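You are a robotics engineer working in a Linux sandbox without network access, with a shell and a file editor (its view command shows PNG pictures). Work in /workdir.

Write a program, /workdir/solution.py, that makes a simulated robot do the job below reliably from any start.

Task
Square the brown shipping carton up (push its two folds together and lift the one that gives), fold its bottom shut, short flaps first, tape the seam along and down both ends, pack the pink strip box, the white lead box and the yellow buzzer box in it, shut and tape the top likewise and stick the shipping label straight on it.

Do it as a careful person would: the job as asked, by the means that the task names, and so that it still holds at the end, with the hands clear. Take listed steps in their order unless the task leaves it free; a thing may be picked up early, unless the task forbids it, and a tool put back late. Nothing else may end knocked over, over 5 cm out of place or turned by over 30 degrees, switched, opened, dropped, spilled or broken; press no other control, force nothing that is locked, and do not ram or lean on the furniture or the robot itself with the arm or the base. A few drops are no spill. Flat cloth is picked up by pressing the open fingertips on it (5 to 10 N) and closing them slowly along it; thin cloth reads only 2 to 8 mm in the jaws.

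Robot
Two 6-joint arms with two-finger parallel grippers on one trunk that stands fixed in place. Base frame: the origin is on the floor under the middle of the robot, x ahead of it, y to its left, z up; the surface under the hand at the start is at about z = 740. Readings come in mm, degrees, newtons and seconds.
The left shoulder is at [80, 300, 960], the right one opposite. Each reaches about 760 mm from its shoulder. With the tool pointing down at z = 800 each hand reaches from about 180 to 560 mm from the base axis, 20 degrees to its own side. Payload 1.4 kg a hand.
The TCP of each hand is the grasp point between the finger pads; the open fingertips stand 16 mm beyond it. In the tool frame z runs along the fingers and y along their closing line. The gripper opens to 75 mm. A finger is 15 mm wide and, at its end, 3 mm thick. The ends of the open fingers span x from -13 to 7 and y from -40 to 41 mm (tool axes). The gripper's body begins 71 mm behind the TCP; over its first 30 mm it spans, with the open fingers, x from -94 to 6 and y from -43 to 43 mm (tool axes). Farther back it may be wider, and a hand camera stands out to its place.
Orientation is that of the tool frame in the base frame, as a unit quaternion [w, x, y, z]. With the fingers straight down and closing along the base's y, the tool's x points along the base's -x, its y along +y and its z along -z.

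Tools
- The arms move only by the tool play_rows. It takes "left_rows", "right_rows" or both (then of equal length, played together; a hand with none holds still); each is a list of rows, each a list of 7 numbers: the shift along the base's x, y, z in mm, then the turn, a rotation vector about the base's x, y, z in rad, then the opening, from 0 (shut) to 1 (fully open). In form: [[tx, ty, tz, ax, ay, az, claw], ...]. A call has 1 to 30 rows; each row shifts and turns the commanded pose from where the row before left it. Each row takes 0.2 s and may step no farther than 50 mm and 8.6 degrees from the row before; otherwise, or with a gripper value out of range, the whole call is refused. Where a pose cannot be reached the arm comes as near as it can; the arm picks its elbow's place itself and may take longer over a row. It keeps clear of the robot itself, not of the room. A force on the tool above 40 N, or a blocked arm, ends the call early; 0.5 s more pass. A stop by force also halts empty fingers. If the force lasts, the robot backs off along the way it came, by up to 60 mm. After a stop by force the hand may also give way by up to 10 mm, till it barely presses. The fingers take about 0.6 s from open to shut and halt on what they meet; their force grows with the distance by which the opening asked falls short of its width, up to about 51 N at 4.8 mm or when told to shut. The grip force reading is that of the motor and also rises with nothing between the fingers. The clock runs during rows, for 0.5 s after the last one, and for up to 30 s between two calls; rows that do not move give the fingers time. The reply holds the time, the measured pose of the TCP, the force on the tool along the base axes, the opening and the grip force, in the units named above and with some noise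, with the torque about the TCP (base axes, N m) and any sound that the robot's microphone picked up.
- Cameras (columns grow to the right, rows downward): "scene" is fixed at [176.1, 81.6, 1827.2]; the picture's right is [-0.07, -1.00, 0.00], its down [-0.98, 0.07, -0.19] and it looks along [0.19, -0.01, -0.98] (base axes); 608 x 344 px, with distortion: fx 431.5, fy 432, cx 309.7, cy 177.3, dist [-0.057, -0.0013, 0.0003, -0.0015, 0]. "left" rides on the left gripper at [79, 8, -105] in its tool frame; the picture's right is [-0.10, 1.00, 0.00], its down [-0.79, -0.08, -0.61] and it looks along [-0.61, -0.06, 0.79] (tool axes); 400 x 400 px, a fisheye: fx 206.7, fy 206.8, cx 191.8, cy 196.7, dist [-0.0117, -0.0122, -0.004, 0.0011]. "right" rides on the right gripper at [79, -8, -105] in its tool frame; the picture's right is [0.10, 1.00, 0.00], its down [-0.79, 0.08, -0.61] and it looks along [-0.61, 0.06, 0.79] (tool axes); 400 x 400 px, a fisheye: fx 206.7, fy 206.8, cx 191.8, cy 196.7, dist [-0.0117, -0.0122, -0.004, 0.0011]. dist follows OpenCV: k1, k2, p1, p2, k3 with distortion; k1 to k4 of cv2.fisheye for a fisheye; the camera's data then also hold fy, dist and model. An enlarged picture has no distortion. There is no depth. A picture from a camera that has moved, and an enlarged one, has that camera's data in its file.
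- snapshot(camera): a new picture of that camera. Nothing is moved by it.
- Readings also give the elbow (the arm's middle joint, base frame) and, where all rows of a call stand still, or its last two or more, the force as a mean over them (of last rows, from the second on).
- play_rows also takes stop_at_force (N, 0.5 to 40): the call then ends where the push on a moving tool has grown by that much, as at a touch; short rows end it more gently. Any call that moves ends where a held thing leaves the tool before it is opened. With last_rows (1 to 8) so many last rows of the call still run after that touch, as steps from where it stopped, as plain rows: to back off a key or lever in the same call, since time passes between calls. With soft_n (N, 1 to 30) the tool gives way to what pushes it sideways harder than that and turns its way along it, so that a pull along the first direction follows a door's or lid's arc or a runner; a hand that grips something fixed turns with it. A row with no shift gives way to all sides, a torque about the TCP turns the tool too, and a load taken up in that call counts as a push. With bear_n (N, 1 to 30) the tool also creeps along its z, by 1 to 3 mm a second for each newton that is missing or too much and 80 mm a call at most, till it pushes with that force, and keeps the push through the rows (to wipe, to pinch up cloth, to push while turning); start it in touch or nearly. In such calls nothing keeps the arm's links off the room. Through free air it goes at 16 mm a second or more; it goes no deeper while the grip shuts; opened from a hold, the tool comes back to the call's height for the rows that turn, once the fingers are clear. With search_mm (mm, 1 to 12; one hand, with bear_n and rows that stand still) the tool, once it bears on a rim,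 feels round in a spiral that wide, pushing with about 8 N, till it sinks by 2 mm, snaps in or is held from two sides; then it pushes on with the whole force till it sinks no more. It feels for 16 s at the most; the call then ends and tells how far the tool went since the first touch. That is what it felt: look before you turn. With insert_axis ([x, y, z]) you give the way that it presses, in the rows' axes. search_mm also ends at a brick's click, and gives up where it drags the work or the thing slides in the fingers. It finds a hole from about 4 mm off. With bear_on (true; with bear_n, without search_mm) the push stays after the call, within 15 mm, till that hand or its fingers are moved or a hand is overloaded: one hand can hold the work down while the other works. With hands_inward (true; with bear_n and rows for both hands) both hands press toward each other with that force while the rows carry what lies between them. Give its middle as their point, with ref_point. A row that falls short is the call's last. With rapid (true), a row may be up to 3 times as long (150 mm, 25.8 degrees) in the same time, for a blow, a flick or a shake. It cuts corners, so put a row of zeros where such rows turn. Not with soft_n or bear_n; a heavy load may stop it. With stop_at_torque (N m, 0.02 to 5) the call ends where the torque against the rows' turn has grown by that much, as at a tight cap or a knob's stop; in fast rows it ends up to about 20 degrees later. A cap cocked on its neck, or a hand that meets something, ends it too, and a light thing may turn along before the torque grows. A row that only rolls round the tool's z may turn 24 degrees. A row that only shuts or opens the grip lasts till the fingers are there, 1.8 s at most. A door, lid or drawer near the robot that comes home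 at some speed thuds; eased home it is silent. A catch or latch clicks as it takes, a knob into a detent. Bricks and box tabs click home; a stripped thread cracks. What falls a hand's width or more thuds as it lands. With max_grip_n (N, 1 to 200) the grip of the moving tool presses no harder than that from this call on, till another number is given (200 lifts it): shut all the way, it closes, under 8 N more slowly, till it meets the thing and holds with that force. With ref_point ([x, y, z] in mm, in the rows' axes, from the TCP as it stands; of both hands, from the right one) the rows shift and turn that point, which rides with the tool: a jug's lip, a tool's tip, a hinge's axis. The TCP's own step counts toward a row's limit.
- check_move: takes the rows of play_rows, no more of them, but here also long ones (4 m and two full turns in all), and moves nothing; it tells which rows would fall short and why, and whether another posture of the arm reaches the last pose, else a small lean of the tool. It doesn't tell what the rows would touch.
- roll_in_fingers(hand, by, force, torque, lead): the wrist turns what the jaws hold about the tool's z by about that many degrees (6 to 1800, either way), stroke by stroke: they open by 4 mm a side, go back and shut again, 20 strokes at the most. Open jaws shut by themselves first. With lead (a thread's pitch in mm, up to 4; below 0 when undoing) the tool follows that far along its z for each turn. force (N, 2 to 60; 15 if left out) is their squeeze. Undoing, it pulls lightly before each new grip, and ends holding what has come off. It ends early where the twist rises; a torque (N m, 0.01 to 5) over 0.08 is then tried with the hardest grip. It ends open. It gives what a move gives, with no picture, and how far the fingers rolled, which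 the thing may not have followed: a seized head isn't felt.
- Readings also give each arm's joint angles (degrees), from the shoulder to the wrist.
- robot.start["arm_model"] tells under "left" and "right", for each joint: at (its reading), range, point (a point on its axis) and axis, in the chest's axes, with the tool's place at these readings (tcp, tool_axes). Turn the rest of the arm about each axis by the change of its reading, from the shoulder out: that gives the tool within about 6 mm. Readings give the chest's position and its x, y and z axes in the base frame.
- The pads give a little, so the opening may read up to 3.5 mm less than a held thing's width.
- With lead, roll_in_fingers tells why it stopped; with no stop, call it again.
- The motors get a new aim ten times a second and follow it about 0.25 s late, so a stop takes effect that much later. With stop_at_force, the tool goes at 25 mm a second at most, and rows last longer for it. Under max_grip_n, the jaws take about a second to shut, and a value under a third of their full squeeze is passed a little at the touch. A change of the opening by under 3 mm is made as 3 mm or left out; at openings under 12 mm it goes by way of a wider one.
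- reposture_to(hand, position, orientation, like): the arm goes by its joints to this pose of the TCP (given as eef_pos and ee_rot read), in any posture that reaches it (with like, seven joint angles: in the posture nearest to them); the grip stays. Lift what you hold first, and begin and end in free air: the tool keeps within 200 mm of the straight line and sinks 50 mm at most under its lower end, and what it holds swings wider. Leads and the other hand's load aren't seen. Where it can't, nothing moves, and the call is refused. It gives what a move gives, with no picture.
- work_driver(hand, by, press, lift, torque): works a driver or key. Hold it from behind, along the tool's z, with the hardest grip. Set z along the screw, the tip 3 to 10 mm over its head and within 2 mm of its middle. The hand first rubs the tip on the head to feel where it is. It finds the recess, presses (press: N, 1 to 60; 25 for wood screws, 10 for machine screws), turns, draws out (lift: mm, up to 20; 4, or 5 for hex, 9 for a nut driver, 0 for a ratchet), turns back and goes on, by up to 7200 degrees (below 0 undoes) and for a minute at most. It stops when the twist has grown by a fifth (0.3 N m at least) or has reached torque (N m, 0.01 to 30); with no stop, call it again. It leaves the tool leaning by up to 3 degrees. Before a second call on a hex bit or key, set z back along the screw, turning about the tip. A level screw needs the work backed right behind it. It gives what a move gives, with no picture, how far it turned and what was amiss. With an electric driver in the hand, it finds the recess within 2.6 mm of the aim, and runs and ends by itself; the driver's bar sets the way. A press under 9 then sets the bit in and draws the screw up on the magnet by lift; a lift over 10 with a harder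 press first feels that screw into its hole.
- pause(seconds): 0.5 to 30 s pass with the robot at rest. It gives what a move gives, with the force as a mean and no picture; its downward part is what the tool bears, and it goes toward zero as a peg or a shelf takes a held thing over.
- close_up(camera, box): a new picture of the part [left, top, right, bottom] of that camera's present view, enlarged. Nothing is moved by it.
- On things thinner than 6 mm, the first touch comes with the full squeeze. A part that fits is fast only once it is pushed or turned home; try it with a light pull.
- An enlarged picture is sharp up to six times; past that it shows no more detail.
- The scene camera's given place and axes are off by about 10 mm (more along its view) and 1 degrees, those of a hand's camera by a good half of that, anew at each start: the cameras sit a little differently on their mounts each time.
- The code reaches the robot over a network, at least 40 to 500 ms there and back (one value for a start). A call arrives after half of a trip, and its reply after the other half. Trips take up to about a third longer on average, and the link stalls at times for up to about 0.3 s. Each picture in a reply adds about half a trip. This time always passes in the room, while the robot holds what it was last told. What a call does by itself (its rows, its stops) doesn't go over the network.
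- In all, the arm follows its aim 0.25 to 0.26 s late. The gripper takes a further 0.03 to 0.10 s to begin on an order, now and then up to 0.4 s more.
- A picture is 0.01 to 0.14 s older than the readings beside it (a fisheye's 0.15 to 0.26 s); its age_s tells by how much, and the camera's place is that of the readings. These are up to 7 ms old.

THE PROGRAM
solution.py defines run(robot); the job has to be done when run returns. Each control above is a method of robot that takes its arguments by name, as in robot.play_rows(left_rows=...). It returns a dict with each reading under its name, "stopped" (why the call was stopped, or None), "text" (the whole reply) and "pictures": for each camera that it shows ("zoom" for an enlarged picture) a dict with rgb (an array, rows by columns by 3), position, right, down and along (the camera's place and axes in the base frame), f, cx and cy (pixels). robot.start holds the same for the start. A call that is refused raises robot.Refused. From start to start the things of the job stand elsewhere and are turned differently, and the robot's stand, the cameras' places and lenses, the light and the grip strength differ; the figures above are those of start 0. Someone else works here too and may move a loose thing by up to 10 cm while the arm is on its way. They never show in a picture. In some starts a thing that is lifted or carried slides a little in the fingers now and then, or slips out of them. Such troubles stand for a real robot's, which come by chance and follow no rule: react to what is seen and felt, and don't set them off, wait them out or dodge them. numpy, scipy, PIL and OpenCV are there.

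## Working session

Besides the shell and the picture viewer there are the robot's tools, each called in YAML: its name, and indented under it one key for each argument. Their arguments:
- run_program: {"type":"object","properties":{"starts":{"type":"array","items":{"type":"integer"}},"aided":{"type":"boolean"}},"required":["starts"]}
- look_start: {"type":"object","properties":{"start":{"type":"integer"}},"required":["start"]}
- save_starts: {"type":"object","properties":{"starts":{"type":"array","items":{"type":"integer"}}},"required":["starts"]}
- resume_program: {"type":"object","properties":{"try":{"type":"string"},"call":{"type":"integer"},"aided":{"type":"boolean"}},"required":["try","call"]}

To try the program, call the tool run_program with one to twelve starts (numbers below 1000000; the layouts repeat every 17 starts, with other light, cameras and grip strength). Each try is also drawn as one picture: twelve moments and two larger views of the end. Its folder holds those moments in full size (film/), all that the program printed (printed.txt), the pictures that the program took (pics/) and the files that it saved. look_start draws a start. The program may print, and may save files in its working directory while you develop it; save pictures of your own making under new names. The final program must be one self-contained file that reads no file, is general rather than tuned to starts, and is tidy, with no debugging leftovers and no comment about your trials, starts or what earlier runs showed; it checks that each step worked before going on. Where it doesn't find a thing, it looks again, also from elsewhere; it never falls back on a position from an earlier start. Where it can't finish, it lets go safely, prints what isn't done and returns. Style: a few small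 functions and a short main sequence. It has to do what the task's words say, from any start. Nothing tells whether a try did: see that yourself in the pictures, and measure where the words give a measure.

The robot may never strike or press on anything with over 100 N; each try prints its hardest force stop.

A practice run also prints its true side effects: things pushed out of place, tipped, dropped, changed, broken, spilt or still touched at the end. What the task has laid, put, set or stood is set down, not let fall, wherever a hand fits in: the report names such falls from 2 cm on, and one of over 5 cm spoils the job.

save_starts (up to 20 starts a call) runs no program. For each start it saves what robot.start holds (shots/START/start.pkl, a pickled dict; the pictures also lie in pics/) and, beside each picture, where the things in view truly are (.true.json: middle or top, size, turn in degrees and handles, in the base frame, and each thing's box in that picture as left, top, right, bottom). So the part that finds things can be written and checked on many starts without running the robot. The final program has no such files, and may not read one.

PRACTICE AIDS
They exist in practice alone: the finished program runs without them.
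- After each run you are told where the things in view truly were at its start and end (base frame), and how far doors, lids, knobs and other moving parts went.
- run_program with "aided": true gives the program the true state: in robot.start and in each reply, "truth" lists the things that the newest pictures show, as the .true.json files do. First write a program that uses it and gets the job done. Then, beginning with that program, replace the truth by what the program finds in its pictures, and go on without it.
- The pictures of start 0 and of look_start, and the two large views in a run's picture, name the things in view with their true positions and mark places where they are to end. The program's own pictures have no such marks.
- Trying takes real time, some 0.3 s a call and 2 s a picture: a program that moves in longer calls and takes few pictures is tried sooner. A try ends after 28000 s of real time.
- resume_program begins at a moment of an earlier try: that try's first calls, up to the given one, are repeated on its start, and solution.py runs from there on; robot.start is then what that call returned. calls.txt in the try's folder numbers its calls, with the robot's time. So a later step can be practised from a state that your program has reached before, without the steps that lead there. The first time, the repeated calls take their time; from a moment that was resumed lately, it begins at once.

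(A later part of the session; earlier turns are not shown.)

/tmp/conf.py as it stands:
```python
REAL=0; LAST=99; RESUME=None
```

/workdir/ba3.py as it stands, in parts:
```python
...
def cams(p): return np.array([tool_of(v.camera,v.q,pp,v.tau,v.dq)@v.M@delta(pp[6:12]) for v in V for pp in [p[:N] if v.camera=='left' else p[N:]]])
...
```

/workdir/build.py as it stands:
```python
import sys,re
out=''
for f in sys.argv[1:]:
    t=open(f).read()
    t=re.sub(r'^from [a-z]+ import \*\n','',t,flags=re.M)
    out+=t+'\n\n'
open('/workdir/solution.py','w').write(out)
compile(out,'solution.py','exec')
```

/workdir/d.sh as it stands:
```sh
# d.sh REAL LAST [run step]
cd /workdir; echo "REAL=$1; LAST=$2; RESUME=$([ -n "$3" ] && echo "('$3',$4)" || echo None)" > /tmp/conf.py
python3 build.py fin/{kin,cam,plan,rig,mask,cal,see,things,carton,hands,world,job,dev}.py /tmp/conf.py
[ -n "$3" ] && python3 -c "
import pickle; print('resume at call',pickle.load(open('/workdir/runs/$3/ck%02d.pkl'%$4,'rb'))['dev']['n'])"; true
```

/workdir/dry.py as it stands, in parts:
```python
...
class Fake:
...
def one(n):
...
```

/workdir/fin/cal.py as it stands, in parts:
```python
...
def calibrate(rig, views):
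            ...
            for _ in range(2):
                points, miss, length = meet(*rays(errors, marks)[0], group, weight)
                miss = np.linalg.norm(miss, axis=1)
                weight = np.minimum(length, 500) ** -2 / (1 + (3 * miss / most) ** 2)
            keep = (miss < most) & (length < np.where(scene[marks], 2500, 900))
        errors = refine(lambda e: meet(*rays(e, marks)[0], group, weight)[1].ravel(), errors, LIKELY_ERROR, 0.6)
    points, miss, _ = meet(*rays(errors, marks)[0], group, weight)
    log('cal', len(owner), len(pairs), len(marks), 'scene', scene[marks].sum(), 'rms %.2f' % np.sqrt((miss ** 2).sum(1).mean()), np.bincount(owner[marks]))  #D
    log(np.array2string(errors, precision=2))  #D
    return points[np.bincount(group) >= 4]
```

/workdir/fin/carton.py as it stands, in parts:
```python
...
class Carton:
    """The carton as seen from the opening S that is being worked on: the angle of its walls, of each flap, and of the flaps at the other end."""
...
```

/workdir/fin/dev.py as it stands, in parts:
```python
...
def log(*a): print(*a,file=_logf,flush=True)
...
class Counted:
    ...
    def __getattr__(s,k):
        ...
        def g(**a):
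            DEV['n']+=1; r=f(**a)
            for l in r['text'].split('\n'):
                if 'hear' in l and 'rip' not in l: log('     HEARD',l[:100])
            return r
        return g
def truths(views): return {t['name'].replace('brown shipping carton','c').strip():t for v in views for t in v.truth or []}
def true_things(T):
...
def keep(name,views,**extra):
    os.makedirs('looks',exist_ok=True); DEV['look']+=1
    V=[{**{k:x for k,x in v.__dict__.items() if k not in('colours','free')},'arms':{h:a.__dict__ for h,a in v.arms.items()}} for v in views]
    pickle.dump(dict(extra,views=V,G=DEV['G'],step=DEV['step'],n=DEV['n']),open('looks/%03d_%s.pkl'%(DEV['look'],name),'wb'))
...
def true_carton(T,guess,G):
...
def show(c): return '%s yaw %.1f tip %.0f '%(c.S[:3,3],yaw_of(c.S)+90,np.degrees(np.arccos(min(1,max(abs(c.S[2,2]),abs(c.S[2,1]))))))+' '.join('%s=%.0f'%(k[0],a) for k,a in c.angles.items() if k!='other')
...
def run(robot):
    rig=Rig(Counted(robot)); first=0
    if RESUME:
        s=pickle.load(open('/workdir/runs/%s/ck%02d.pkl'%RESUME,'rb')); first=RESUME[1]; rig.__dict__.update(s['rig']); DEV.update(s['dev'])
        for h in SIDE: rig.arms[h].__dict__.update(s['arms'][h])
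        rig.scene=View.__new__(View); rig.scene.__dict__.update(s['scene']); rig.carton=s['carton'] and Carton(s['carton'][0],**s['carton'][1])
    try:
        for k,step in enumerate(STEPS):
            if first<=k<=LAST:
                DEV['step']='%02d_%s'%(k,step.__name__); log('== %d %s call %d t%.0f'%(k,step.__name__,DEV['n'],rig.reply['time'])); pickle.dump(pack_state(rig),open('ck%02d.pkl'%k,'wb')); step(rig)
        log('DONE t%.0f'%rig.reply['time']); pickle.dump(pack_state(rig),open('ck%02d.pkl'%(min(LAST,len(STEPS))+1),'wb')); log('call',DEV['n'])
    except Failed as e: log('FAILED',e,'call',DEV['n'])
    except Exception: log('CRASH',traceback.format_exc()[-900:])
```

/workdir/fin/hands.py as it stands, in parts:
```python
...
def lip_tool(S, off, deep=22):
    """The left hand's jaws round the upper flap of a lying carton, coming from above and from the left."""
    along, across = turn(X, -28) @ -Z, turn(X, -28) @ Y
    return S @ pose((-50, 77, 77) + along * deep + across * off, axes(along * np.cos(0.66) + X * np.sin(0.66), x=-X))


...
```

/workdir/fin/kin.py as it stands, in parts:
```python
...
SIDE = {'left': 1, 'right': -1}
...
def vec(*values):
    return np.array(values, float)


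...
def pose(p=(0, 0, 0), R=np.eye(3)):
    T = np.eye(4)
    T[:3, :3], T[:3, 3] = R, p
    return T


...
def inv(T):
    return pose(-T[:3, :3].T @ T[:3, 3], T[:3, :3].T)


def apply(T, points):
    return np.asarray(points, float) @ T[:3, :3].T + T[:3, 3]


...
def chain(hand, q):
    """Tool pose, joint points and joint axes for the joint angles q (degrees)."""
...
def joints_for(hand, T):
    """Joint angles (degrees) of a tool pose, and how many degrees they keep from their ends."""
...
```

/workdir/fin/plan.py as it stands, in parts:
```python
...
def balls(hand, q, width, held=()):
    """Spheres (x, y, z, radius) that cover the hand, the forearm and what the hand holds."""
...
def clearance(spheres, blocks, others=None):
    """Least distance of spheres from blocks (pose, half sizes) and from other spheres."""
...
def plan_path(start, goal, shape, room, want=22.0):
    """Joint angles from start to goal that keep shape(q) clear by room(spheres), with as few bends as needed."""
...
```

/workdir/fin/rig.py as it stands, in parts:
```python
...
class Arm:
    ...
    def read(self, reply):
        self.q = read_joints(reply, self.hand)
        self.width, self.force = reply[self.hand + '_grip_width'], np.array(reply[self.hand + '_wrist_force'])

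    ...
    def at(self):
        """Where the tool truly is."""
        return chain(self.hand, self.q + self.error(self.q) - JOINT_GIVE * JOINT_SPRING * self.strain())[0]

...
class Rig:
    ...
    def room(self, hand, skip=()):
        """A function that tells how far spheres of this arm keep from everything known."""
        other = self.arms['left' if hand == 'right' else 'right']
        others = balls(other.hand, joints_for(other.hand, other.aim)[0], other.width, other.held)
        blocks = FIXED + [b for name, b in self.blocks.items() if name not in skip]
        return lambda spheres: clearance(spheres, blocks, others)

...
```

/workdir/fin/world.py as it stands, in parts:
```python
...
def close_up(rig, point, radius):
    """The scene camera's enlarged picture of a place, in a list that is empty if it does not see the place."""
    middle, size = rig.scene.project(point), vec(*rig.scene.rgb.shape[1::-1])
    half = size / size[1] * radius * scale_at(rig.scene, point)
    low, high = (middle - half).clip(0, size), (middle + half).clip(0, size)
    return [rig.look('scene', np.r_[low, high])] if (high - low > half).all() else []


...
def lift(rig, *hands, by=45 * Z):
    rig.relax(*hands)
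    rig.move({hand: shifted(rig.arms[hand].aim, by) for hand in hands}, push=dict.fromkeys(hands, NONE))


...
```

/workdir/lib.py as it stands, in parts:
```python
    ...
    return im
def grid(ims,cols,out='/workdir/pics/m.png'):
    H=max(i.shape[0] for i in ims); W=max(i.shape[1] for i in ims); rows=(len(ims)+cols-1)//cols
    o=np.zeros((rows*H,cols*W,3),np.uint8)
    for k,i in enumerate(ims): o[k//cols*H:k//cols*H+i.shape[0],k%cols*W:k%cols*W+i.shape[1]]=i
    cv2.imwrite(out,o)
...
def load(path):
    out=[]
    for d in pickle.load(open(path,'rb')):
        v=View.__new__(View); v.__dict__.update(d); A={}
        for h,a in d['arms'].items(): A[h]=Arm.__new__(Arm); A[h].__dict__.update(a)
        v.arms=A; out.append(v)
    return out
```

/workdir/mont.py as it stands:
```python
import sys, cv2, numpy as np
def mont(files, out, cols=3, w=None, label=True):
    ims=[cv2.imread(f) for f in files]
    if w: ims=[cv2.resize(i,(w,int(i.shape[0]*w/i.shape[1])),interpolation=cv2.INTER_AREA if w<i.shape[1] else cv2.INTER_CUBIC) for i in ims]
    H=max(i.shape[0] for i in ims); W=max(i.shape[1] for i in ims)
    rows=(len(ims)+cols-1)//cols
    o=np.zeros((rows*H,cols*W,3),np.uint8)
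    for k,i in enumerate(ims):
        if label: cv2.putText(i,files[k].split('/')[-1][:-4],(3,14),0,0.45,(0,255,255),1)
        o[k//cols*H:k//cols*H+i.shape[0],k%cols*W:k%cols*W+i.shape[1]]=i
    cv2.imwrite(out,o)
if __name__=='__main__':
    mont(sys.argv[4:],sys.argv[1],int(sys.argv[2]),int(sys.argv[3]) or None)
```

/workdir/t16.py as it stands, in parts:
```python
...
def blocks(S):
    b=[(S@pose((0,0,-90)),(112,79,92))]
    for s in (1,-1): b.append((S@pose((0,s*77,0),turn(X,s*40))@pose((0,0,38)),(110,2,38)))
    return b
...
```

```bash
cd /workdir; cat > lg.sh <<'EOF'
#!/bin/bash
# lg.sh run [fromstep] : logs without calibration lines
for d in /workdir/runs/$1*; do echo "#### $(basename $d)"; sed -n "/^== ${2:-0} /,\$p" $d/log.txt | grep -v "score\|^ *\[\|^cal \|^ [ -][0-9].*\]$\| ink \|^ *-\?[0-9.]* " | sed 's/np.float64//; s/array//; s/\[ */[/g; s/  */ /g' | cut -c1-${W:-170}; done
EOF
chmod +x lg.sh; ./lg.sh 100
```

```text
#### 100_start0
== 0 survey call 0 t0
edge 230 wall 640 flat [398. -4.] -89 err [1.1 0.2] -0.0|gun [527. -408.] -12 err [0.3 1.3] 0.3|label [602. -250.] -13 err [-1.6 1.1] -0.0|pink [431. 255.] 169 err [-0.3 
== 1 clear_site call 88 t105
parking pink (0, 0, 0, 0) 10 (480, 355, 180) 10
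== 2 draw_flat call 113 t151
site (-10, -20, 8) worth 6
== 3 square_up call 133 t170
== 4 stand_bottom_up call 157 t196
site (0, 0, 0) worth 10
UNREACHABLE left [230.6 116.1 916.9] (([-79.5, -36.4, 175.3, -19.7, 40.5, 52. ]), (-0.2841194758835286))
UNREACHABLE left [399.5 235.7 916.9] (([15.3, 14.9, 125.6, 48.7, -67.9, 171.8]), (-53.80543447386603))
UNREACHABLE left [409.3 271.2 916.9] (([21.4, 22.5, 116.2, 64.3, -66.2, -173.2]), (-55.160566484153236))
UNREACHABLE left [415.9 256.4 910.5] (([18.3, 21.7, 118.4, 56.1, -67.3, 179.4]), (-61.44340867593024))
STOP ['left hand out of reach, approached as far as the arm can: row 2 (row 2: joint 6 at its end (1 is at the shoulder); short by 4.0 mm and 6.0 degrees)']
UNREACHABLE left [426.2 227.2 913.2] (([13.2, 19.6, 122.7, 41.9, -68.1, -179.1]), (-61.05406270916606))
STOP ['left hand out of reach, approached as far as the arm can: row 10 (row 10: joint 6 at its end (1 is at the shoulder); short by 5.0 mm and 8.0 degrees)']
UNREACHABLE left [435.8 207.1 932.5] (([9.6, 16.5, 123.3, 34.9, -68.3, 178.5]), (-60.46480177658344))
STOP ['left hand out of reach, approached as far as the arm can: row 11 (row 11: joint 6 at its end (1 is at the shoulder); short by 3.0 mm and 4.0 degrees)']
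FAILED the flap was not caught call 189
#### 100_start1
== 0 survey call 0 t0
edge 290 wall 610 flat [422. -52.] -85 err [0.5 -0.1] 0.2|gun [534. -468.] -1 err [-0.4 1.4] -0.2|label [535. -287.] 4 err [0.2 0.2] -0.2|pink [409. 225.] 110 err [-0.2 0
== 1 clear_site call 88 t101
parking yellow (0, 0, 0, 0) 10 (520, 400, 180) 10
parking pink (0, 0, 0, 0) 10 (400, 505, 180) 10
== 2 draw_flat call 134 t176
site (-10, -20, 0) worth -0
== 3 square_up call 152 t194
STOP stopped in row 5 (right hand): the force on the tool passed its limit at 40 N (the readings are from after the stop); the commanded pose is now the measured one
FAILED the carton did not square up call 239
#### 100_start4
== 0 survey call 0 t0
edge 245 wall 555 flat [349. -119.] -93 err [-1.5 0.1] 1.4|gun [539. -473.] 5 err [0.3 1. ] 0.3|label [500. -334.] -10 err [0.6 0.4] -0.1|pink [341. 256.] 80 err [0.3 -0.
== 1 clear_site call 88 t144
parking white (0, 0, 0, 0) 10 (480, 400, 300) 10
parking pink (0, 0, 0, 0) 10 (340, 400, 180) 10
parking yellow (0, 0, -10, 0) 10 (560, 460, 180) 10
== 2 draw_flat call 166 t286
site (-60, -60, 0) worth 6
== 3 square_up call 186 t314
== 4 stand_bottom_up call 210 t350
site (0, 0, 0) worth 10
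UNREACHABLE left [259. 110.6 916.9] (([-61.1, -37.4, 177.7, -27.7, 15.4, 65.6]), (-2.660687754022632))
UNREACHABLE left [266. 106.7 913.7] (([-59.4, -31.6, 177.3, -33.2, 13.8, 66.3]), (-2.3149978933555815))
FAILED the flap was not caught call 234
#### 100_start7
== 0 survey call 0 t0
edge 180 wall 563 flat [319. 12.] -68 err [-3. 0.6] 1.4|gun [382. -492.] 5 err [2.2 -0.7] 1.3|label [520. -332.] 5 err [-1. 0.9] -0.1|pink [421. 331.] 132 err [0.9 -1.4] 
== 1 clear_site call 88 t122
parking pink (0, 0, 0, 0) 10 (420, 400, 180) 10
parking white (180, 0, 10, 0) 10 (260, 400, 0) 10
parking yellow (0, 0, 30, -12) 10 (560, 400, 80) 10
== 2 draw_flat call 163 t242
site (-70, -40, 8) worth 10
== 3 square_up call 183 t266
FAILED the carton did not square up call 270
```

```bash
cd /workdir; sed -i "s/    log(np.array2string(errors, precision=2))  #D/    log('cal', np.array2string(errors, precision=2, max_line_width=2000))  #D/" fin/cal.py; cat > lg.sh <<'EOF'
#!/bin/bash
# lg.sh run [fromstep] [tostep]: logs without calibration lines
for d in /workdir/runs/$1*; do echo "#### $(basename $d)"; sed -n "/^== ${2:-1} /,/^== ${3:-99} /p" $d/log.txt | grep -v "score\|^cal \| ink " | sed 's/np.float64//; s/array//; s/\[ */[/g; s/  */ /g' | cut -c1-${W:-170}; done
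EOF
./lg.sh 100_start0 1 | grep -v "UNRE\|STOP"; ./lg.sh 100_start1 2;  ./lg.sh 100_start4 2;  ./lg.sh 100_start7 2
```

```text
#### 100_start0
== 1 clear_site call 88 t105
parking pink (0, 0, 0, 0) 10 (480, 355, 180) 10
 #1 t133 pink [431. 253.] 168 err [-0.2 -2.2] -0.9 ['s', 'l']
 grip t139 l at [429.1 253.6 775.1] err [1. -0.4 0.1] 0.4deg F [-4.9 1.2 1.2] w 51.0
 #2 t151 pink [478. 352.] 1 err [0.2 -2.1] -0.9 ['s', 'l']
== 2 draw_flat call 113 t151
site (-10, -20, 8) worth 6
 #3 t158 flat [398. -3.] -90 err [1.2 0.6] -0.4 ['s', 'l', 'r']
 drawn t167 l at [382.7 82.1 766.6] err [3.6 11.9 0.3] 2.7deg F [4. 2.4 7.2] w 0.0
 drawn t167 r at [391. -115.5 769.1] err [0.2 10. 2.8] 2.5deg F [1.7 3.8 7.2] w 0.0
 #4 t170 flat [395. -18.] -84 err [1.4 -0.8] -0.2 ['s', 'l', 'r']
== 3 square_up call 133 t170
 #5 t176 slr [343.6 -20.1 746.2] yaw 5.8 tip 0 w=2 n=0 f=0 l=0 r=0 legs [0. 0. -0. -0.] | guess off [1.3 -0.8] -0
 squared t194 l at [367.8 177.8 754.1] err [-2.9 -4.3 1. ] 1.5deg F [-0.4 1. 4.6] w 0.0
 squared t194 r at [396.6 -71.1 901.5] err [-0.6 6.3 1.7] 1.7deg F [-1.8 -1.4 -1.3] w 12.0
 #6 t196 slr [337.5 51.9 820.1] yaw 6.2 tip 0 w=88 n=0 f=0 l=0 r=0 legs [0. 0. -0. -0.] | guess off [-1. -2.4] -0
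== 4 stand_bottom_up call 157 t196
site (0, 0, 0) worth 10
 #7 t210 slr [483.4 121.4 916.8] yaw -37.0 tip 0 w=49 n=1 f=0 l=0 r=0 legs [-0. 1. -0. -0.] | guess off [-145.9 -69.2] 43
 #8 t225 slr [483.4 121.4 916.8] yaw -37.0 tip 0 w=49 n=1 f=0 l=0 r=0 legs [-0. 1. -0. -0.] | guess off [-49.7 -5.4] -0
 #9 t243 slr [483.4 121.4 916.8] yaw -37.0 tip 0 w=49 n=1 f=0 l=0 r=0 legs [-0. 1. -0. -0.] | guess off [-39.9 30.1] 0
 lip t249 l at [411. 190.4 971.9] err [0. 0. 0.] 0.0deg F [-1.6 -1.5 -1.2] w 0.0
FAILED the flap was not caught call 189
#### 100_start1
== 2 draw_flat call 134 t176
site (-10, -20, 0) worth -0
 #5 t184 flat [422. -51.] -87 err [1.2 0.6] -1.1 ['s', 'l', 'r']
 drawn t192 l at [396.1 62.2 765.2] err [6.8 -1.1 -1. ] 1.6deg F [3.3 -3. 4.8] w 0.0
 drawn t192 r at [389.3 -137.3 766.6] err [8.4 -4.8 0.4] 2.8deg F [5.1 -0.9 5.7] w 0.0
 #6 t194 flat [392. -37.] -90 err [-6.4 0.5] -1.6 ['s', 'l', 'r']
== 3 square_up call 152 t194
 #7 t200 slr [347.4 -36.7 746.2] yaw 1.1 tip 0 w=2 n=0 f=0 l=0 r=0 legs [0. 0. 0. 0.] | guess off [-5.9 2.1] -1
 squared t218 l at [388.7 142.3 758.9] err [-2.4 -21. 5.8] 5.7deg F [-0.1 -2.8 3.6] w 0.0
 squared t218 r at [392.3 -85. 900.7] err [-3.8 12.6 0.9] 3.1deg F [-0.4 -0.2 -2.2] w 12.0
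 #8 t219 slr [347.5 -40.6 746.2] yaw 1.4 tip 0 w=2 n=0 f=0 l=0 r=0 legs [0. 0. 0. 0.] | guess off [-1.4 74.6] -0
 #9 t222 slr [346.9 -37.2 746.4] yaw 1.5 tip 0 w=2 n=0 f=0 l=0 r=0 legs [0. 0. 0. 0.] | guess off [0.6 -3. ] -0
 #10 t226 slr [346.9 -37.2 746.2] yaw 1.5 tip 0 w=2 n=0 f=0 l=0 r=0 legs [0. 0. 0. 0.] | guess off [0. 0.] -0
STOP stopped in row 5 (right hand): the force on the tool passed its limit at 40 N (the readings are from after the stop); the commanded pose is now the measured one
 squared t245 l at [388.7 149.8 752.2] err [-0.5 -12.3 -0.9] 2.8deg F [-1.3 -1.7 -0.6] w 0.0
 squared t245 r at [393.2 -104.6 896.4] err [-2.8 -5.8 -3.4] 1.4deg F [0.5 -1.2 -3.7] w 12.0
 #11 t247 slr [342.4 -55.7 746.2] yaw 3.5 tip 0 w=2 n=0 f=0 l=0 r=0 legs [0. 0. 0. 0.] | guess off [2.6 88.1] -2
 #12 t249 slr [342.4 -55.6 746.4] yaw 3.4 tip 0 w=2 n=0 f=0 l=0 r=0 legs [0. 0. 0. 0.] | guess off [-0.1 1.7] 0
 #13 t254 slr [342.4 -55.7 746.2] yaw 3.5 tip 0 w=2 n=0 f=0 l=0 r=0 legs [0. 0. 0. 0.] | guess off [-0. 0.] -0
 squared t272 l at [389.5 130. 760.1] err [11.7 -15. 7. ] 4.9deg F [-1.1 -2. 2.4] w 0.0
 squared t272 r at [392. -121.7 895.3] err [-1.6 -6.2 -4.5] 1.6deg F [4.9 -0.7 -0.1] w 12.0
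 #14 t273 slr [336.6 -61.6 746.2] yaw 5.5 tip 0 w=2 n=0 f=0 l=0 r=0 legs [0. 0. 0. 0.] | guess off [1.6 75.6] -2
 #15 t275 slr [336.2 -61.1 746.4] yaw 5.9 tip 0 w=2 n=0 f=0 l=0 r=0 legs [0. 0. 0. 0.] | guess off [0.2 1.2] -0
FAILED the carton did not square up call 239
#### 100_start4
== 2 draw_flat call 166 t286
site (-60, -60, 0) worth 6
 #7 t297 flat [346. -119.] -94 err [-4.2 -0.1] 0.2 ['s', 'l', 'r']
 drawn t311 l at [333.7 20.1 766.6] err [-0.1 -4. 0.4] 1.5deg F [1.1 -4.3 4.8] w 0.0
 drawn t311 r at [337. -177.7 770.7] err [0. -5.3 4.5] 1.8deg F [-1.3 -4.6 12.7] w 0.0
 #8 t314 flat [337. -79.] -91 err [-4.6 0.3] -0.4 ['s', 'l', 'r']
== 3 square_up call 186 t314
 #9 t323 slr [291.7 -77. 746.2] yaw -1.1 tip 0 w=2 n=0 f=0 l=0 r=0 legs [0. 0. 0. 0.] | guess off [-4.9 1.1] -0
 squared t348 l at [347.5 116.6 753.6] err [4.4 -3.8 0.5] 1.2deg F [-2.7 1.7 4.1] w 0.0
 squared t348 r at [338.7 -136.4 902.4] err [0.7 4.1 2.6] 1.4deg F [4.2 -3.8 -0.5] w 12.0
 #10 t350 slr [294.6 -6. 819.6] yaw -0.5 tip 1 w=88 n=0 f=0 l=0 r=0 legs [0. 0. -0. 0.] | guess off [-1.5 -1. ] -1
== 4 stand_bottom_up call 210 t350
site (0, 0, 0) worth 10
 #11 t370 slr [354.2 32.5 787.5] yaw -3.2 tip 0 w=36 n=1 f=0 l=0 r=-0 legs [0. 0. -0. 0.] | guess off [-59.5 -38. ] 3
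UNREACHABLE left [259. 110.6 916.9] (([-61.1, -37.4, 177.7, -27.7, 15.4, 65.6]), (-2.660687754022632))
 #12 t379 slr [354.2 32.5 787.5] yaw -3.2 tip 0 w=36 n=1 f=0 l=0 r=-0 legs [0. 0. -0. 0.] | guess off [-0.1 -2.3] -0
UNREACHABLE left [266. 106.7 913.7] (([-59.4, -31.6, 177.3, -33.2, 13.8, 66.3]), (-2.3149978933555815))
 lip t390 l at [386.1 77.1 975. ] err [1.5 -1.1 -0.8] 0.6deg F [-3. 0.7 -0.3] w 0.0
FAILED the flap was not caught call 234
#### 100_start7
== 2 draw_flat call 163 t242
site (-70, -40, 8) worth 10
 #7 t252 flat [319. 12.] -68 err [-2.5 0.9] 1.2 ['s', 'l', 'r']
 drawn t263 l at [333.7 55.2 767.9] err [-3.2 5. 1.7] 1.3deg F [-5.9 6.8 12.2] w 0.0
 drawn t263 r at [321.6 -147.4 769. ] err [8.1 -2.1 2.8] 1.9deg F [3.3 4.3 5.1] w 0.0
 #8 t266 flat [337. -45.] -81 err [0.9 1.1] -0.1 ['s', 'l', 'r']
== 3 square_up call 183 t266
 #9 t273 slr [286.6 -52.1 746.2] yaw 9.5 tip 0 w=2 n=0 f=0 l=0 r=0 legs [0. 0. -0. 0.] | guess off [0. 1.3] -0
 squared t294 l at [312.7 143.5 757. ] err [12.1 -7.8 3.9] 3.2deg F [-0.6 -1.6 1.1] w 0.0
 squared t294 r at [340.2 -98.6 897.2] err [-3.5 7.5 -2.6] 2.2deg F [4.2 -0.2 -0.1] w 11.9
 #10 t296 slr [288. -63.5 746.2] yaw 7.5 tip 0 w=2 n=0 f=0 l=0 r=0 legs [0. 0. -0. 0.] | guess off [-13. 80.3] 2
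 #11 t300 slr [288.1 -63.5 746.4] yaw 7.5 tip 0 w=2 n=0 f=0 l=0 r=0 legs [0. 0. -0. 0.] | guess off [0.2 -1.8] -0
 #12 t306 slr [288.1 -63.5 746.2] yaw 7.5 tip 0 w=2 n=0 f=0 l=0 r=0 legs [0. 0. -0. 0.] | guess off [-0. 0.] 0
 squared t327 l at [320.1 131.3 755.3] err [10.7 -7.8 2.2] 3.0deg F [-1. -0.7 2.5] w 0.0
 squared t327 r at [338.9 -111.6 898.2] err [-4.4 8. -1.6] 2.1deg F [4.3 -0.1 0.9] w 11.9
 #13 t329 slr [296.3 -99.7 746.2] yaw 5.1 tip 0 w=2 n=0 f=0 l=0 r=0 legs [0. 0. -0. 0.] | guess off [-17.3 105.4] 2
 #14 t333 slr [296.3 -99.7 746.4] yaw 5.1 tip 0 w=2 n=0 f=0 l=0 r=0 legs [0. 0. -0. 0.] | guess off [0.2 -2.1] -0
 #15 t338 slr [296.3 -99.8 746.2] yaw 5.1 tip 0 w=2 n=0 f=0 l=0 r=0 legs [0. 0. 0. 0.] | guess off [-0. 0.1] 0
 squared t360 l at [334.3 92.7 756.3] err [8.3 -9.1 3.2] 3.4deg F [-1.5 -0.4 1.5] w 0.0
 squared t360 r at [346.4 -149.8 897.3] err [-2.8 8.3 -2.5] 1.9deg F [4.6 -1.4 -0.2] w 11.9
 #16 t362 slr [301.9 -141.2 746.2] yaw 3.4 tip 0 w=2 n=0 f=0 l=0 r=0 legs [0. 0. 0. 0.] | guess off [-11.8 110.8] 2
 #17 t366 slr [302. -141.1 746.4] yaw 3.4 tip 0 w=2 n=0 f=0 l=0 r=0 legs [0. 0. 0. 0.] | guess off [0.1 -1.5] -0
FAILED the carton did not square up call 270
```

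```bash
cd /workdir; cat src/sq.py | head -80; cat src/stand.py | head -70
```

```text
def square0(rig):
    cal0(rig); L,R=rig.arms['left'],rig.arms['right']
    C=pose((392,86,740),turn(Z,-87)); u,v=C[:3,0],C[:3,1]
    P=lambda a,z:apply(C,(a,0,z))
    G=12
    l=lambda a,z,k=0.7:tool(P(a,z),-Z+k*u,x=-v); r=lambda a,z,k=0.58:tool(P(a,z),-Z-k*u,x=-v,point=TIP+(0,G/2+3,0))
    rig.move({'left':l(-122,60,0),'right':r(380,60)},claw={'left':0,'right':G/75})
    rig.move({'left':l(-122,3,0),'right':r(380,15)},speed=60); rig.settle('left','right')
    rig.move({'left':l(-25,0,0)},speed=30); rig.move({'left':l(-35,3,0)},speed=30)
    C=flat_frame(truth(rig)); u,v=C[:3,0],C[:3,1]
    rig.move({'left':l(-120,4),'right':r(272,12)},speed=60); rig.settle('left','right')
    rig.move({'left':l(-118,0),'right':r(268,5)},speed=30)
    rig.move({'left':l(-113,0),'right':r(258,5)},speed=30); status(rig,'touch')
    rig.move({'left':l(-113,0),'right':r(258,7)},push={'left':18*u-3*Z,'right':-18*u},speed=30)
    for th,F in ((7,18),(12,16),(18,13),(25,10),(45,7),(70,5),(86,4)):
        a=np.radians(th); k=0.58+th/90*0.3
        rig.move({'left':l(-114,0),'right':r(110+150*np.cos(a),4+150*np.sin(a),k)},push={'left':F*u-3*Z,'right':-F*(u*np.cos(a*.4)+Z*np.sin(a*.3))},speed=40)
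    ang(rig,'squared'); return C
def stand0(rig,K,th,S,g=28,b=38,up=-50):
    L,R=rig.arms['left'],rig.arms['right']; u,v=K[:3,0],K[:3,1]
    B=K@pose(cparts(th)['c back wall'][1]); edge=apply(B,(up,-127.5,0)); far=apply(K,cparts(th)['c'][1]+(0,127.5,-2))
    gg,bb=np.radians([g,b]); f=v*np.cos(gg)-Z*np.sin(gg); n=v*np.sin(gg)+Z*np.cos(gg)
    Rt=axes(f*np.cos(bb)+u*np.sin(bb),x=-u)
    P=lambda tilt,off,deep=22:pose(apply(about(far,u,-tilt),edge)+f*deep+n*off,Rt)
    rig.move({'left':shifted(L.aim,-35*u+15*Z)},push={'left':0*Z}); rig.move({'left':shifted(L.aim,-10*u+60*Z)})
    rig.travel('left',shifted(P(0,8,-30),-25*u),60/75); rig.settle('left')
    rig.move({'left':[shifted(P(0,10,0),-12*u),P(0,22)]},speed=50); rig.settle('left'); status(rig,'under',['left']); ctruth(rig,'under')
    rig.move({'left':P(1,11)},claw={'left':26/75},speed=60); ctruth(rig,'26')
    goals={'left':[P(8,6),P(16,2),P(24,0)],'right':[shifted(R.aim,30*u+40*Z),shifted(R.aim,70*u+50*Z)]}
    if not rig.move(goals,claw={'left':0},push={'right':0*Z},speed=160): rig.move({h:p[-1] for h,p in goals.items()},claw={'left':0})
    ctruth(rig,'0'); status(rig,'shut'); shot(rig,'shut',at=(380,0,880),size=200)
    rig.move({'right':shifted(R.aim,90*u-40*v-20*Z),'left':shifted(L.aim,25*Z)}); ctruth(rig,'free')
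    A=L.aim; Bq=S@pose((up,77,77-22+8),axes((np.sin(bb),0,-np.cos(bb)),x=-X))
    rig.move({'left':[shifted(blend(A,Bq,s),Z*48*np.sin(np.pi*s)) for s in np.linspace(0,1,7)[1:]]}); rig.settle('left'); ctruth(rig,'hang'); status(rig,'hang',['left'])
def hold_back(rig,S,lift=0):
    t=lambda p:end_tool(S,1,p,40)
    rig.travel('right',t((105,77,100+lift)),50/75); rig.settle('right'); rig.move({'right':t((52,77,42+lift))},speed=60); rig.settle('right'); rig.grip({'right':0}); status(rig,'back',['right'])
```

```bash
cd /workdir; ls runs/100_start0 runs/100_start0/film; sed -n 150,166p runs/100_start0/calls.txt | cut -c1-200; cat > lk.py <<'EOF'
# lk.py run n1 n2 ... [cams] : montage of kept looks
import sys,glob,pickle,cv2,numpy as np
d=glob.glob('/workdir/runs/%s*'%sys.argv[1])[0]; cams=[a for a in sys.argv[2:] if a.isalpha()]; cams=cams[0] if cams else 'slr'; H=int(__import__('os').environ.get('H',300))
rows=[]
for a in sys.argv[2:]:
    if a.isalpha(): continue
    s=pickle.load(open(glob.glob(d+'/looks/%03d_*'%int(a))[0],'rb'))
    ims=[cv2.resize(v['rgb'],None,fx=H/v['rgb'].shape[0],fy=H/v['rgb'].shape[0],interpolation=cv2.INTER_AREA if H<v['rgb'].shape[0] else cv2.INTER_CUBIC) for v in s['views'] if v['camera'][0] in cams]
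    if ims: im=np.ascontiguousarray(np.hstack(ims)); cv2.putText(im,a,(4,18),0,0.6,(255,255,0),2); rows.append(im)
W=1300; lines=[[]]
for r in rows:
    if sum(x.shape[1] for x in lines[-1])+r.shape[1]>W and lines[-1]: lines.append([])
    lines[-1].append(r)
lines=[np.hstack(l) for l in lines]; W=max(l.shape[1] for l in lines)
cv2.imwrite('/workdir/pics/m.png',np.vstack([np.pad(l,((0,0),(0,W-l.shape[1]),(0,0))) for l in lines])[...,::-1])
EOF
python3 lk.py 100_start0 5 6 7
```

```text
runs/100_start0:
calls.txt
ck00.pkl
ck01.pkl
ck02.pkl
ck03.pkl
ck04.pkl
film
film.png
log.txt
looks
pics
printed.txt
solution.py

runs/100_start0/film:
00_0s.png
01_16s.png
02_27s.png
03_47s.png
04_66s.png
05_83s.png
06_97s.png
07_136s.png
08_163s.png
09_192s.png
10_218s.png
11_249s.png
150 188.1 s play_rows
151 190.1 s play_rows
152 192.5 s play_rows
153 194.3 s play_rows
154 194.4 s close_up
155 195.6 s pause
156 195.7 s snapshot
157 195.8 s snapshot
158 196.9 s play_rows
159 198.3 s play_rows
160 205.2 s play_rows
161 206.4 s play_rows
162 207.2 s play_rows
163 208.1 s play_rows
164 208.9 s play_rows
165 209.0 s close_up
166 210.2 s pause
```

View /workdir/pics/m.png

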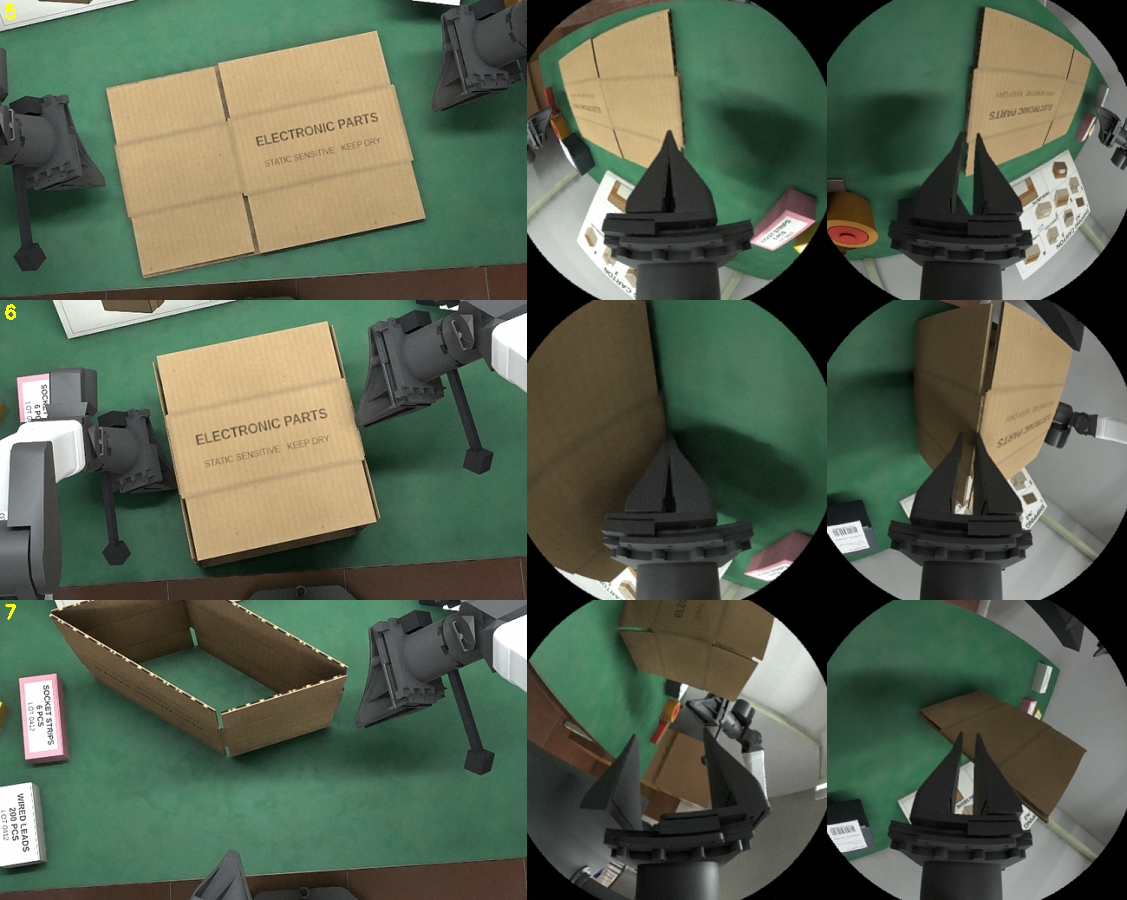

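```bash
cd /workdir; cat > ck.py <<'EOF'
import sys
exec(open('/workdir/dry.py').read().split("def one(n)")[0])
def log(*a): print(*a)
def state(run,k):
    s=pickle.load(open(glob.glob('/workdir/runs/%s*/ck%02d.pkl'%(run,k))[0],'rb')); f=Fake(); rig=Rig(f); rig.__dict__.update(s['rig'])
    for h in SIDE: rig.arms[h].__dict__.update(s['arms'][h]); f.T[h]=rig.arms[h].sent; f.w[h]=rig.arms[h].width
    rig.carton=s['carton'] and Carton(s['carton'][0],**s['carton'][1]); return rig
EOF
cat > q1.py <<'EOF'
exec(open('ck.py').read())
rig=state('100_start0',4); u=rig.carton.S[:3,0]; L=rig.arms['left']
lift(rig, 'left', by=-35 * u + 15 * Z); lift(rig, 'left', by=-10 * u + 60 * Z)
S=rig.carton.S; goal=lip_tool(S, 8, -30) @ pose((20, 0, -15))
print(rig.blocks['carton'][0][:3,3],rig.blocks['carton'][1])
way,free=plan_path(joints_for('left', L.aim)[0], joints_for('left', goal)[0], lambda q: balls('left', q, 60), rig.room('left'))
print(free)
for q in way[::3]:
    b=balls('left',q,60); print(q,chain('left',q)[0][:3,3],'%.0f %.0f'%(clearance(b,[rig.blocks['carton']]),rig.room('left')(b)))
EOF
python3 q1.py; grep -h "play_rows" runs/100_start0/printed.txt | head -3; python3 -c "
import sys
sys.argv=['']
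" ; python3 mont.py pics/m.png 2 600 runs/100_start0/film/09* runs/100_start0/film/10*
```

```text
[388.  58. 819.] [116.  79. 130.]
0.0
[  4.  24. 112.  35. -33.   1.] [392. 234. 845.] 19 19
[  3.  16. 106.  30. -27.   9.] [463. 254. 918.] 38 38
[  2.   7.  99.  25. -21.  18.] [ 513.  272. 1026.] 127 127
[  1.  -2.  93.  20. -15.  26.] [ 527.  289. 1158.] 252 199
[-2. -9. 91. 16. -9. 32.] [ 508.  283. 1242.] 321 196
[-10. -12. 100.  12.  -4.  34.] [ 497.  238. 1207.] 279 194
[-18. -14. 108.   9.   1.  36.] [ 477.  197. 1172.] 240 191
[-26. -17. 117.   5.   6.  38.] [ 451.  161. 1136.] 204 187
[-34. -20. 126.   1.  12.  40.] [ 420.  132. 1100.] 171 171
[-42. -23. 135.  -3.  17.  42.] [ 385.  110. 1065.] 135 135
[-50. -26. 143.  -6.  22.  45.] [ 348.   97. 1030.] 99 99
[-58. -29. 152. -10.  27.  47.] [312.  92. 997.] 64 64
[-66. -32. 161. -14.  32.  49.] [278.  95. 965.] 31 31
[-74. -34. 169. -17.  37.  51.] [248. 106. 935.] 10 10
```

```bash
cd /workdir; python3 - <<'EOF'
s=open('fin/dev.py').read()
s=s.replace("""            DEV['n']+=1; r=f(**a)
""","""            if k=='play_rows' and FILM and not a.pop('whole',0):
                n=len(a.get('left_rows') or a['right_rows'])
                for i in range(0,n,FILM):
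                    r=g(whole=1,**{q:x[i:i+FILM] if q.endswith('rows') else x for q,x in a.items()}); spy(RIG[0],r)
                    if r['stopped']: break
                return r
            DEV['n']+=1; r=f(**a)
""")
s=s.replace("def truths(views)","""RIG=[]
def spy(rig,r=None,tag=''):
    rig.moved=False
    for a in rig.arms.values(): a.read(r or rig.reply)
    V=close_up(rig,vec(380,0,840),260); T=truths(V); c=rig.carton and true_carton(T,rig.carton,DEV['G']); keep('spy',V)
    P=[apply(inv(c.S),apply(a.at(),a.point)).round() if c else a.at()[:3,3].round() for a in rig.arms.values()]
    log('     spy',tag,DEV['look'],c and show(c),'L',P[0],rig.arms['left'].force.round(),'R',P[1],rig.arms['right'].force.round())
def truths(views)""")
s=s.replace("rig=Rig(Counted(robot)); first=0","rig=Rig(Counted(robot)); first=0; RIG.append(rig)")
open('fin/dev.py','w').write(s)
s=open('d.sh').read()
s=s.replace('echo "REAL=$1;','echo "FILM=${FILM:-0}; REAL=$1;')
open('d.sh','w').write(s)
EOF
FILM=5 bash d.sh 0 4 100_start0 4
```

```text
resume at call 157
```

resume_program:
  try: "100_start0"
  call: 157
  aided: true

```text
start 0: the program ran to its end; ended at 246 s after 76 calls; force stops 0; side effects: ship carton front bottom is still touched; picture: runs/101_start0/film.png
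truly, at the start (base frame, mm): pink strip box middle [420.0, 270.0, 758.0], turned 171.0 degrees; brown shipping carton inside top [348.0, 84.0, 818.0], turned -87.0 degrees; white lead box middle [317.0, 406.0, 759.0], turned -175.0 degrees; yellow buzzer box middle [477.0, 471.0, 757.0], turned 65.0 degrees; shipping label middle [613.0, -229.0, 815.0], turned -101.0 degrees; brown shipping carton back bottom flap middle [311.0, -68.0, 751.0], turned to 0.0 degrees (shut 90.0, open 0.0); brown shipping carton front bottom flap middle [303.0, 81.0, 742.0], turned to 0.0 degrees (shut 90.0, open 0.0); brown shipping carton left bottom flap middle [306.0, 117.0, 748.0], turned to 0.0 degrees (shut 90.0, open 0.0); brown shipping carton back wall middle [400.0, -64.0, 751.0], turned to 178.0 degrees (shut 90.0, open 0.0); brown shipping carton left wall middle [390.0, 121.0, 748.0], turned to 2.0 degrees (shut 90.0, open 0.0); brown shipping carton back top flap middle [489.0, -59.0, 751.0], turned to 0.0 degrees (shut 90.0, open 0.0); brown shipping carton front top flap middle [481.0, 91.0, 742.0], turned to 0.0 degrees (shut 90.0, open 0.0); brown shipping carton left top flap middle [475.0, 126.0, 748.0], turned to 0.0 degrees (shut 90.0, open 0.0)
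truly, at the end (base frame, mm): brown shipping carton middle [484.0, 203.0, 885.0], turned -118.0 degrees; pink strip box middle [462.0, 370.0, 758.0], turned -176.0 degrees; brown shipping carton inside top [558.0, 164.0, 914.0], turned -118.0 degrees; white lead box middle [317.0, 406.0, 759.0], turned -175.0 degrees; yellow buzzer box middle [477.0, 471.0, 757.0], turned 65.0 degrees; shipping label middle [613.0, -229.0, 815.0], turned -101.0 degrees; brown shipping carton front bottom flap middle [499.0, 195.0, 972.0], turned to 0.6 degrees (shut 90.0, open 0.0); brown shipping carton left bottom flap middle [574.0, 221.0, 958.0], turned to -0.0 degrees (shut 90.0, open 0.0); brown shipping carton left wall middle [559.0, 229.0, 874.0], turned to 44.2 degrees (shut 90.0, open 0.0); brown shipping carton back bottom flap middle [543.0, 51.0, 952.0], turned to -0.0 degrees (shut 90.0, open 0.0); brown shipping carton right bottom flap middle [468.0, 25.0, 958.0], turned to 0.1 degrees (shut 90.0, open 0.0); brown shipping carton front top flap middle [469.0, 211.0, 798.0], turned to 0.8 degrees (shut 90.0, open 0.0); brown shipping carton back wall middle [528.0, 59.0, 864.0], turned to 135.8 degrees (shut 90.0, open 0.0); brown shipping carton right wall middle [453.0, 33.0, 875.0], turned to 44.2 degrees (shut 90.0, open 0.0); brown shipping carton left top flap middle [545.0, 236.0, 791.0], turned to -0.0 degrees (shut 90.0, open 0.0); brown shipping carton right top flap middle [439.0, 40.0, 792.0], turned to -0.0 degrees (shut 90.0, open 0.0)
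truly, parts that move: brown shipping carton back bottom flap turns from 90 (shut) to 0 (open) degrees: 0 at the start, 0 to 0 on the way, -0 at the end; brown shipping carton front bottom flap turns from 90 (shut) to 0 (open) degrees: 0 at the start, 0 to 0.6 on the way, 0.6 at the end; brown shipping carton left bottom flap turns from 90 (shut) to 0 (open) degrees: 0 at the start, 0 to 0 on the way, -0 at the end; brown shipping carton back wall turns from 90 (shut) to 0 (open) degrees: 178 at the start, 91.5 to 178 on the way, 135.8 at the end; brown shipping carton left wall turns from 90 (shut) to 0 (open) degrees: 2 at the start, 2 to 88.5 on the way, 44.2 at the end; brown shipping carton back top flap turns from 90 (shut) to 0 (open) degrees: 0 at the start, -0.2 to 0.2 on the way, 0.2 at the end; brown shipping carton front top flap turns from 90 (shut) to 0 (open) degrees: 0 at the start, 0 to 0.8 on the way, 0.8 at the end; brown shipping carton left top flap turns from 90 (shut) to 0 (open) degrees: 0 at the start, 0 to 0 on the way, -0 at the end
```

```bash
cd /workdir; ./lg.sh 101 4 | head -24; H=200 python3 lk.py 101 7 8 9 10 11 12 13 14 15 16 17 18
```

```text
#### 101_start0
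== 4 stand_bottom_up call 157 t196
site (0, 0, 0) worth 10
 spy 7 [344.1 73.2 829.5] yaw 5.6 tip 4 w=75 n=0 f=0 l=0 r=0 L [-129. -76. -47.] [0. 1. -3.] R [134. 69. -37.] [-0. -2. -1.]
 spy 8 [342.7 77.7 858.4] yaw 5.6 tip 16 w=81 n=0 f=0 l=0 r=0 L [-122. -77. -48.] [-0. 1. -2.] R [128. 71. -38.] [-1. -2. -2.]
UNREACHABLE left [230.6 116.1 916.9] (([-79.5, -36.4, 175.3, -19.7, 40.5, 52. ]), (-0.2841194758835286))
 spy 9 [383.8 87.9 904.4] yaw -19.2 tip 36 w=87 n=0 f=0 l=0 r=0 L [-150. -116. -57.] [1. 2. -2.] R [122. 74. -41.] [0. -2. -1.]
 spy 10 [484.9 124.4 917.1] yaw -30.0 tip 0 w=48 n=1 f=-0 l=-0 r=0 L [-174. -40. 113.] [-0. 1. -1.] R [201. 16. -26.] [-2. 0. -1.]
 spy 11 [485. 124.3 916.8] yaw -30.0 tip 0 w=48 n=1 f=-0 l=-0 r=0 L [-201. -48. 300.] [-0. 1. -2.] R [201. 16. -26.] [-0. -1. -1.]
 spy 12 [485. 124.3 916.8] yaw -30.0 tip 0 w=48 n=1 f=-0 l=-0 r=0 L [-101. -29. 277.] [4. 0. 3.] R [201. 15. -26.] [-1. -1. -0.]
 spy 13 [485. 124.3 916.8] yaw -30.0 tip 0 w=48 n=1 f=-0 l=-0 r=0 L [45. -54. 163.] [2. -1. 2.] R [200. 15. -26.] [-1. -0. -2.]
 spy 14 [485. 124.3 916.8] yaw -30.0 tip 0 w=48 n=1 f=-0 l=-0 r=0 L [131. -156. 40.] [2. -2. 1.] R [200. 15. -26.] [0. -0. -1.]
 spy 15 [485. 124.4 916.8] yaw -30.0 tip 0 w=48 n=1 f=-0 l=-0 r=0 L [146. -198. 5.] [-0. -1. 1.] R [200. 15. -26.] [-0. -0. -1.]
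 spy 16 [485. 124.4 916.8] yaw -30.0 tip 0 w=48 n=1 f=-0 l=-0 r=0 L [144. -196. 10.] [-0. 0. 2.] R [200. 15. -26.] [-0. -1. -1.]
 spy 17 [485. 124.4 916.8] yaw -30.0 tip 0 w=48 n=1 f=-0 l=-0 r=0 L [146. -196. 8.] [0. 0. 3.] R [200. 15. -26.] [0. -1. -1.]
 spy 18 [485. 124.3 916.8] yaw -30.0 tip 0 w=48 n=1 f=-0 l=-0 r=0 L [144. -197. 5.] [-1. -4. 0.] R [200. 15. -26.] [-0. -1. -1.]
 #19 t215 slr [485. 124.3 916.8] yaw -30.0 tip 0 w=48 n=1 f=-0 l=-0 r=0 legs [0. 1. -0. -0.] | guess off [-147.5 -72.1] 36
UNREACHABLE left [386.7 233.6 916.9] (([14.5, 3.9, 139.1, 26.5, -67.8, 150.6]), (-32.58635621416158))
 spy 20 [485. 124.3 916.8] yaw -30.0 tip 0 w=48 n=1 f=-0 l=-0 r=0 L [138. -160. 49.] [-1. 1. -2.] R [200. 16. -25.] [-1. -0. -1.]
 spy 21 [485. 124.3 916.8] yaw -30.0 tip 0 w=48 n=1 f=-0 l=-0 r=0 L [102. -119. 87.] [-2. 1. -1.] R [200. 16. -25.] [-1. 0. -1.]
 spy 22 [485. 124.3 916.8] yaw -30.0 tip 0 w=48 n=1 f=-0 l=-0 r=0 L [-19. -119. 101.] [-3. -1. -2.] R [200. 16. -25.] [0. -0. 0.]
 spy 23 [485. 124.3 916.8] yaw -30.0 tip 0 w=48 n=1 f=-0 l=-0 r=0 L [-98. -141. 99.] [0. 0. 0.] R [199. 15. -25.] [-0. -1. -0.]
 spy 24 [485. 124.3 916.8] yaw -30.0 tip 0 w=48 n=1 f=-0 l=-0 r=0 L [-44. -142. -10.] [-0. 1. 2.] R [199. 15. -25.] [1. -0. -0.]
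 spy 25 [485. 124.3 916.8] yaw -30.0 tip 0 w=48 n=1 f=-0 l=-0 r=0 L [-29. -146. -24.] [0. -0. 3.] R [199. 16. -24.] [-0. -1. 0.]
```

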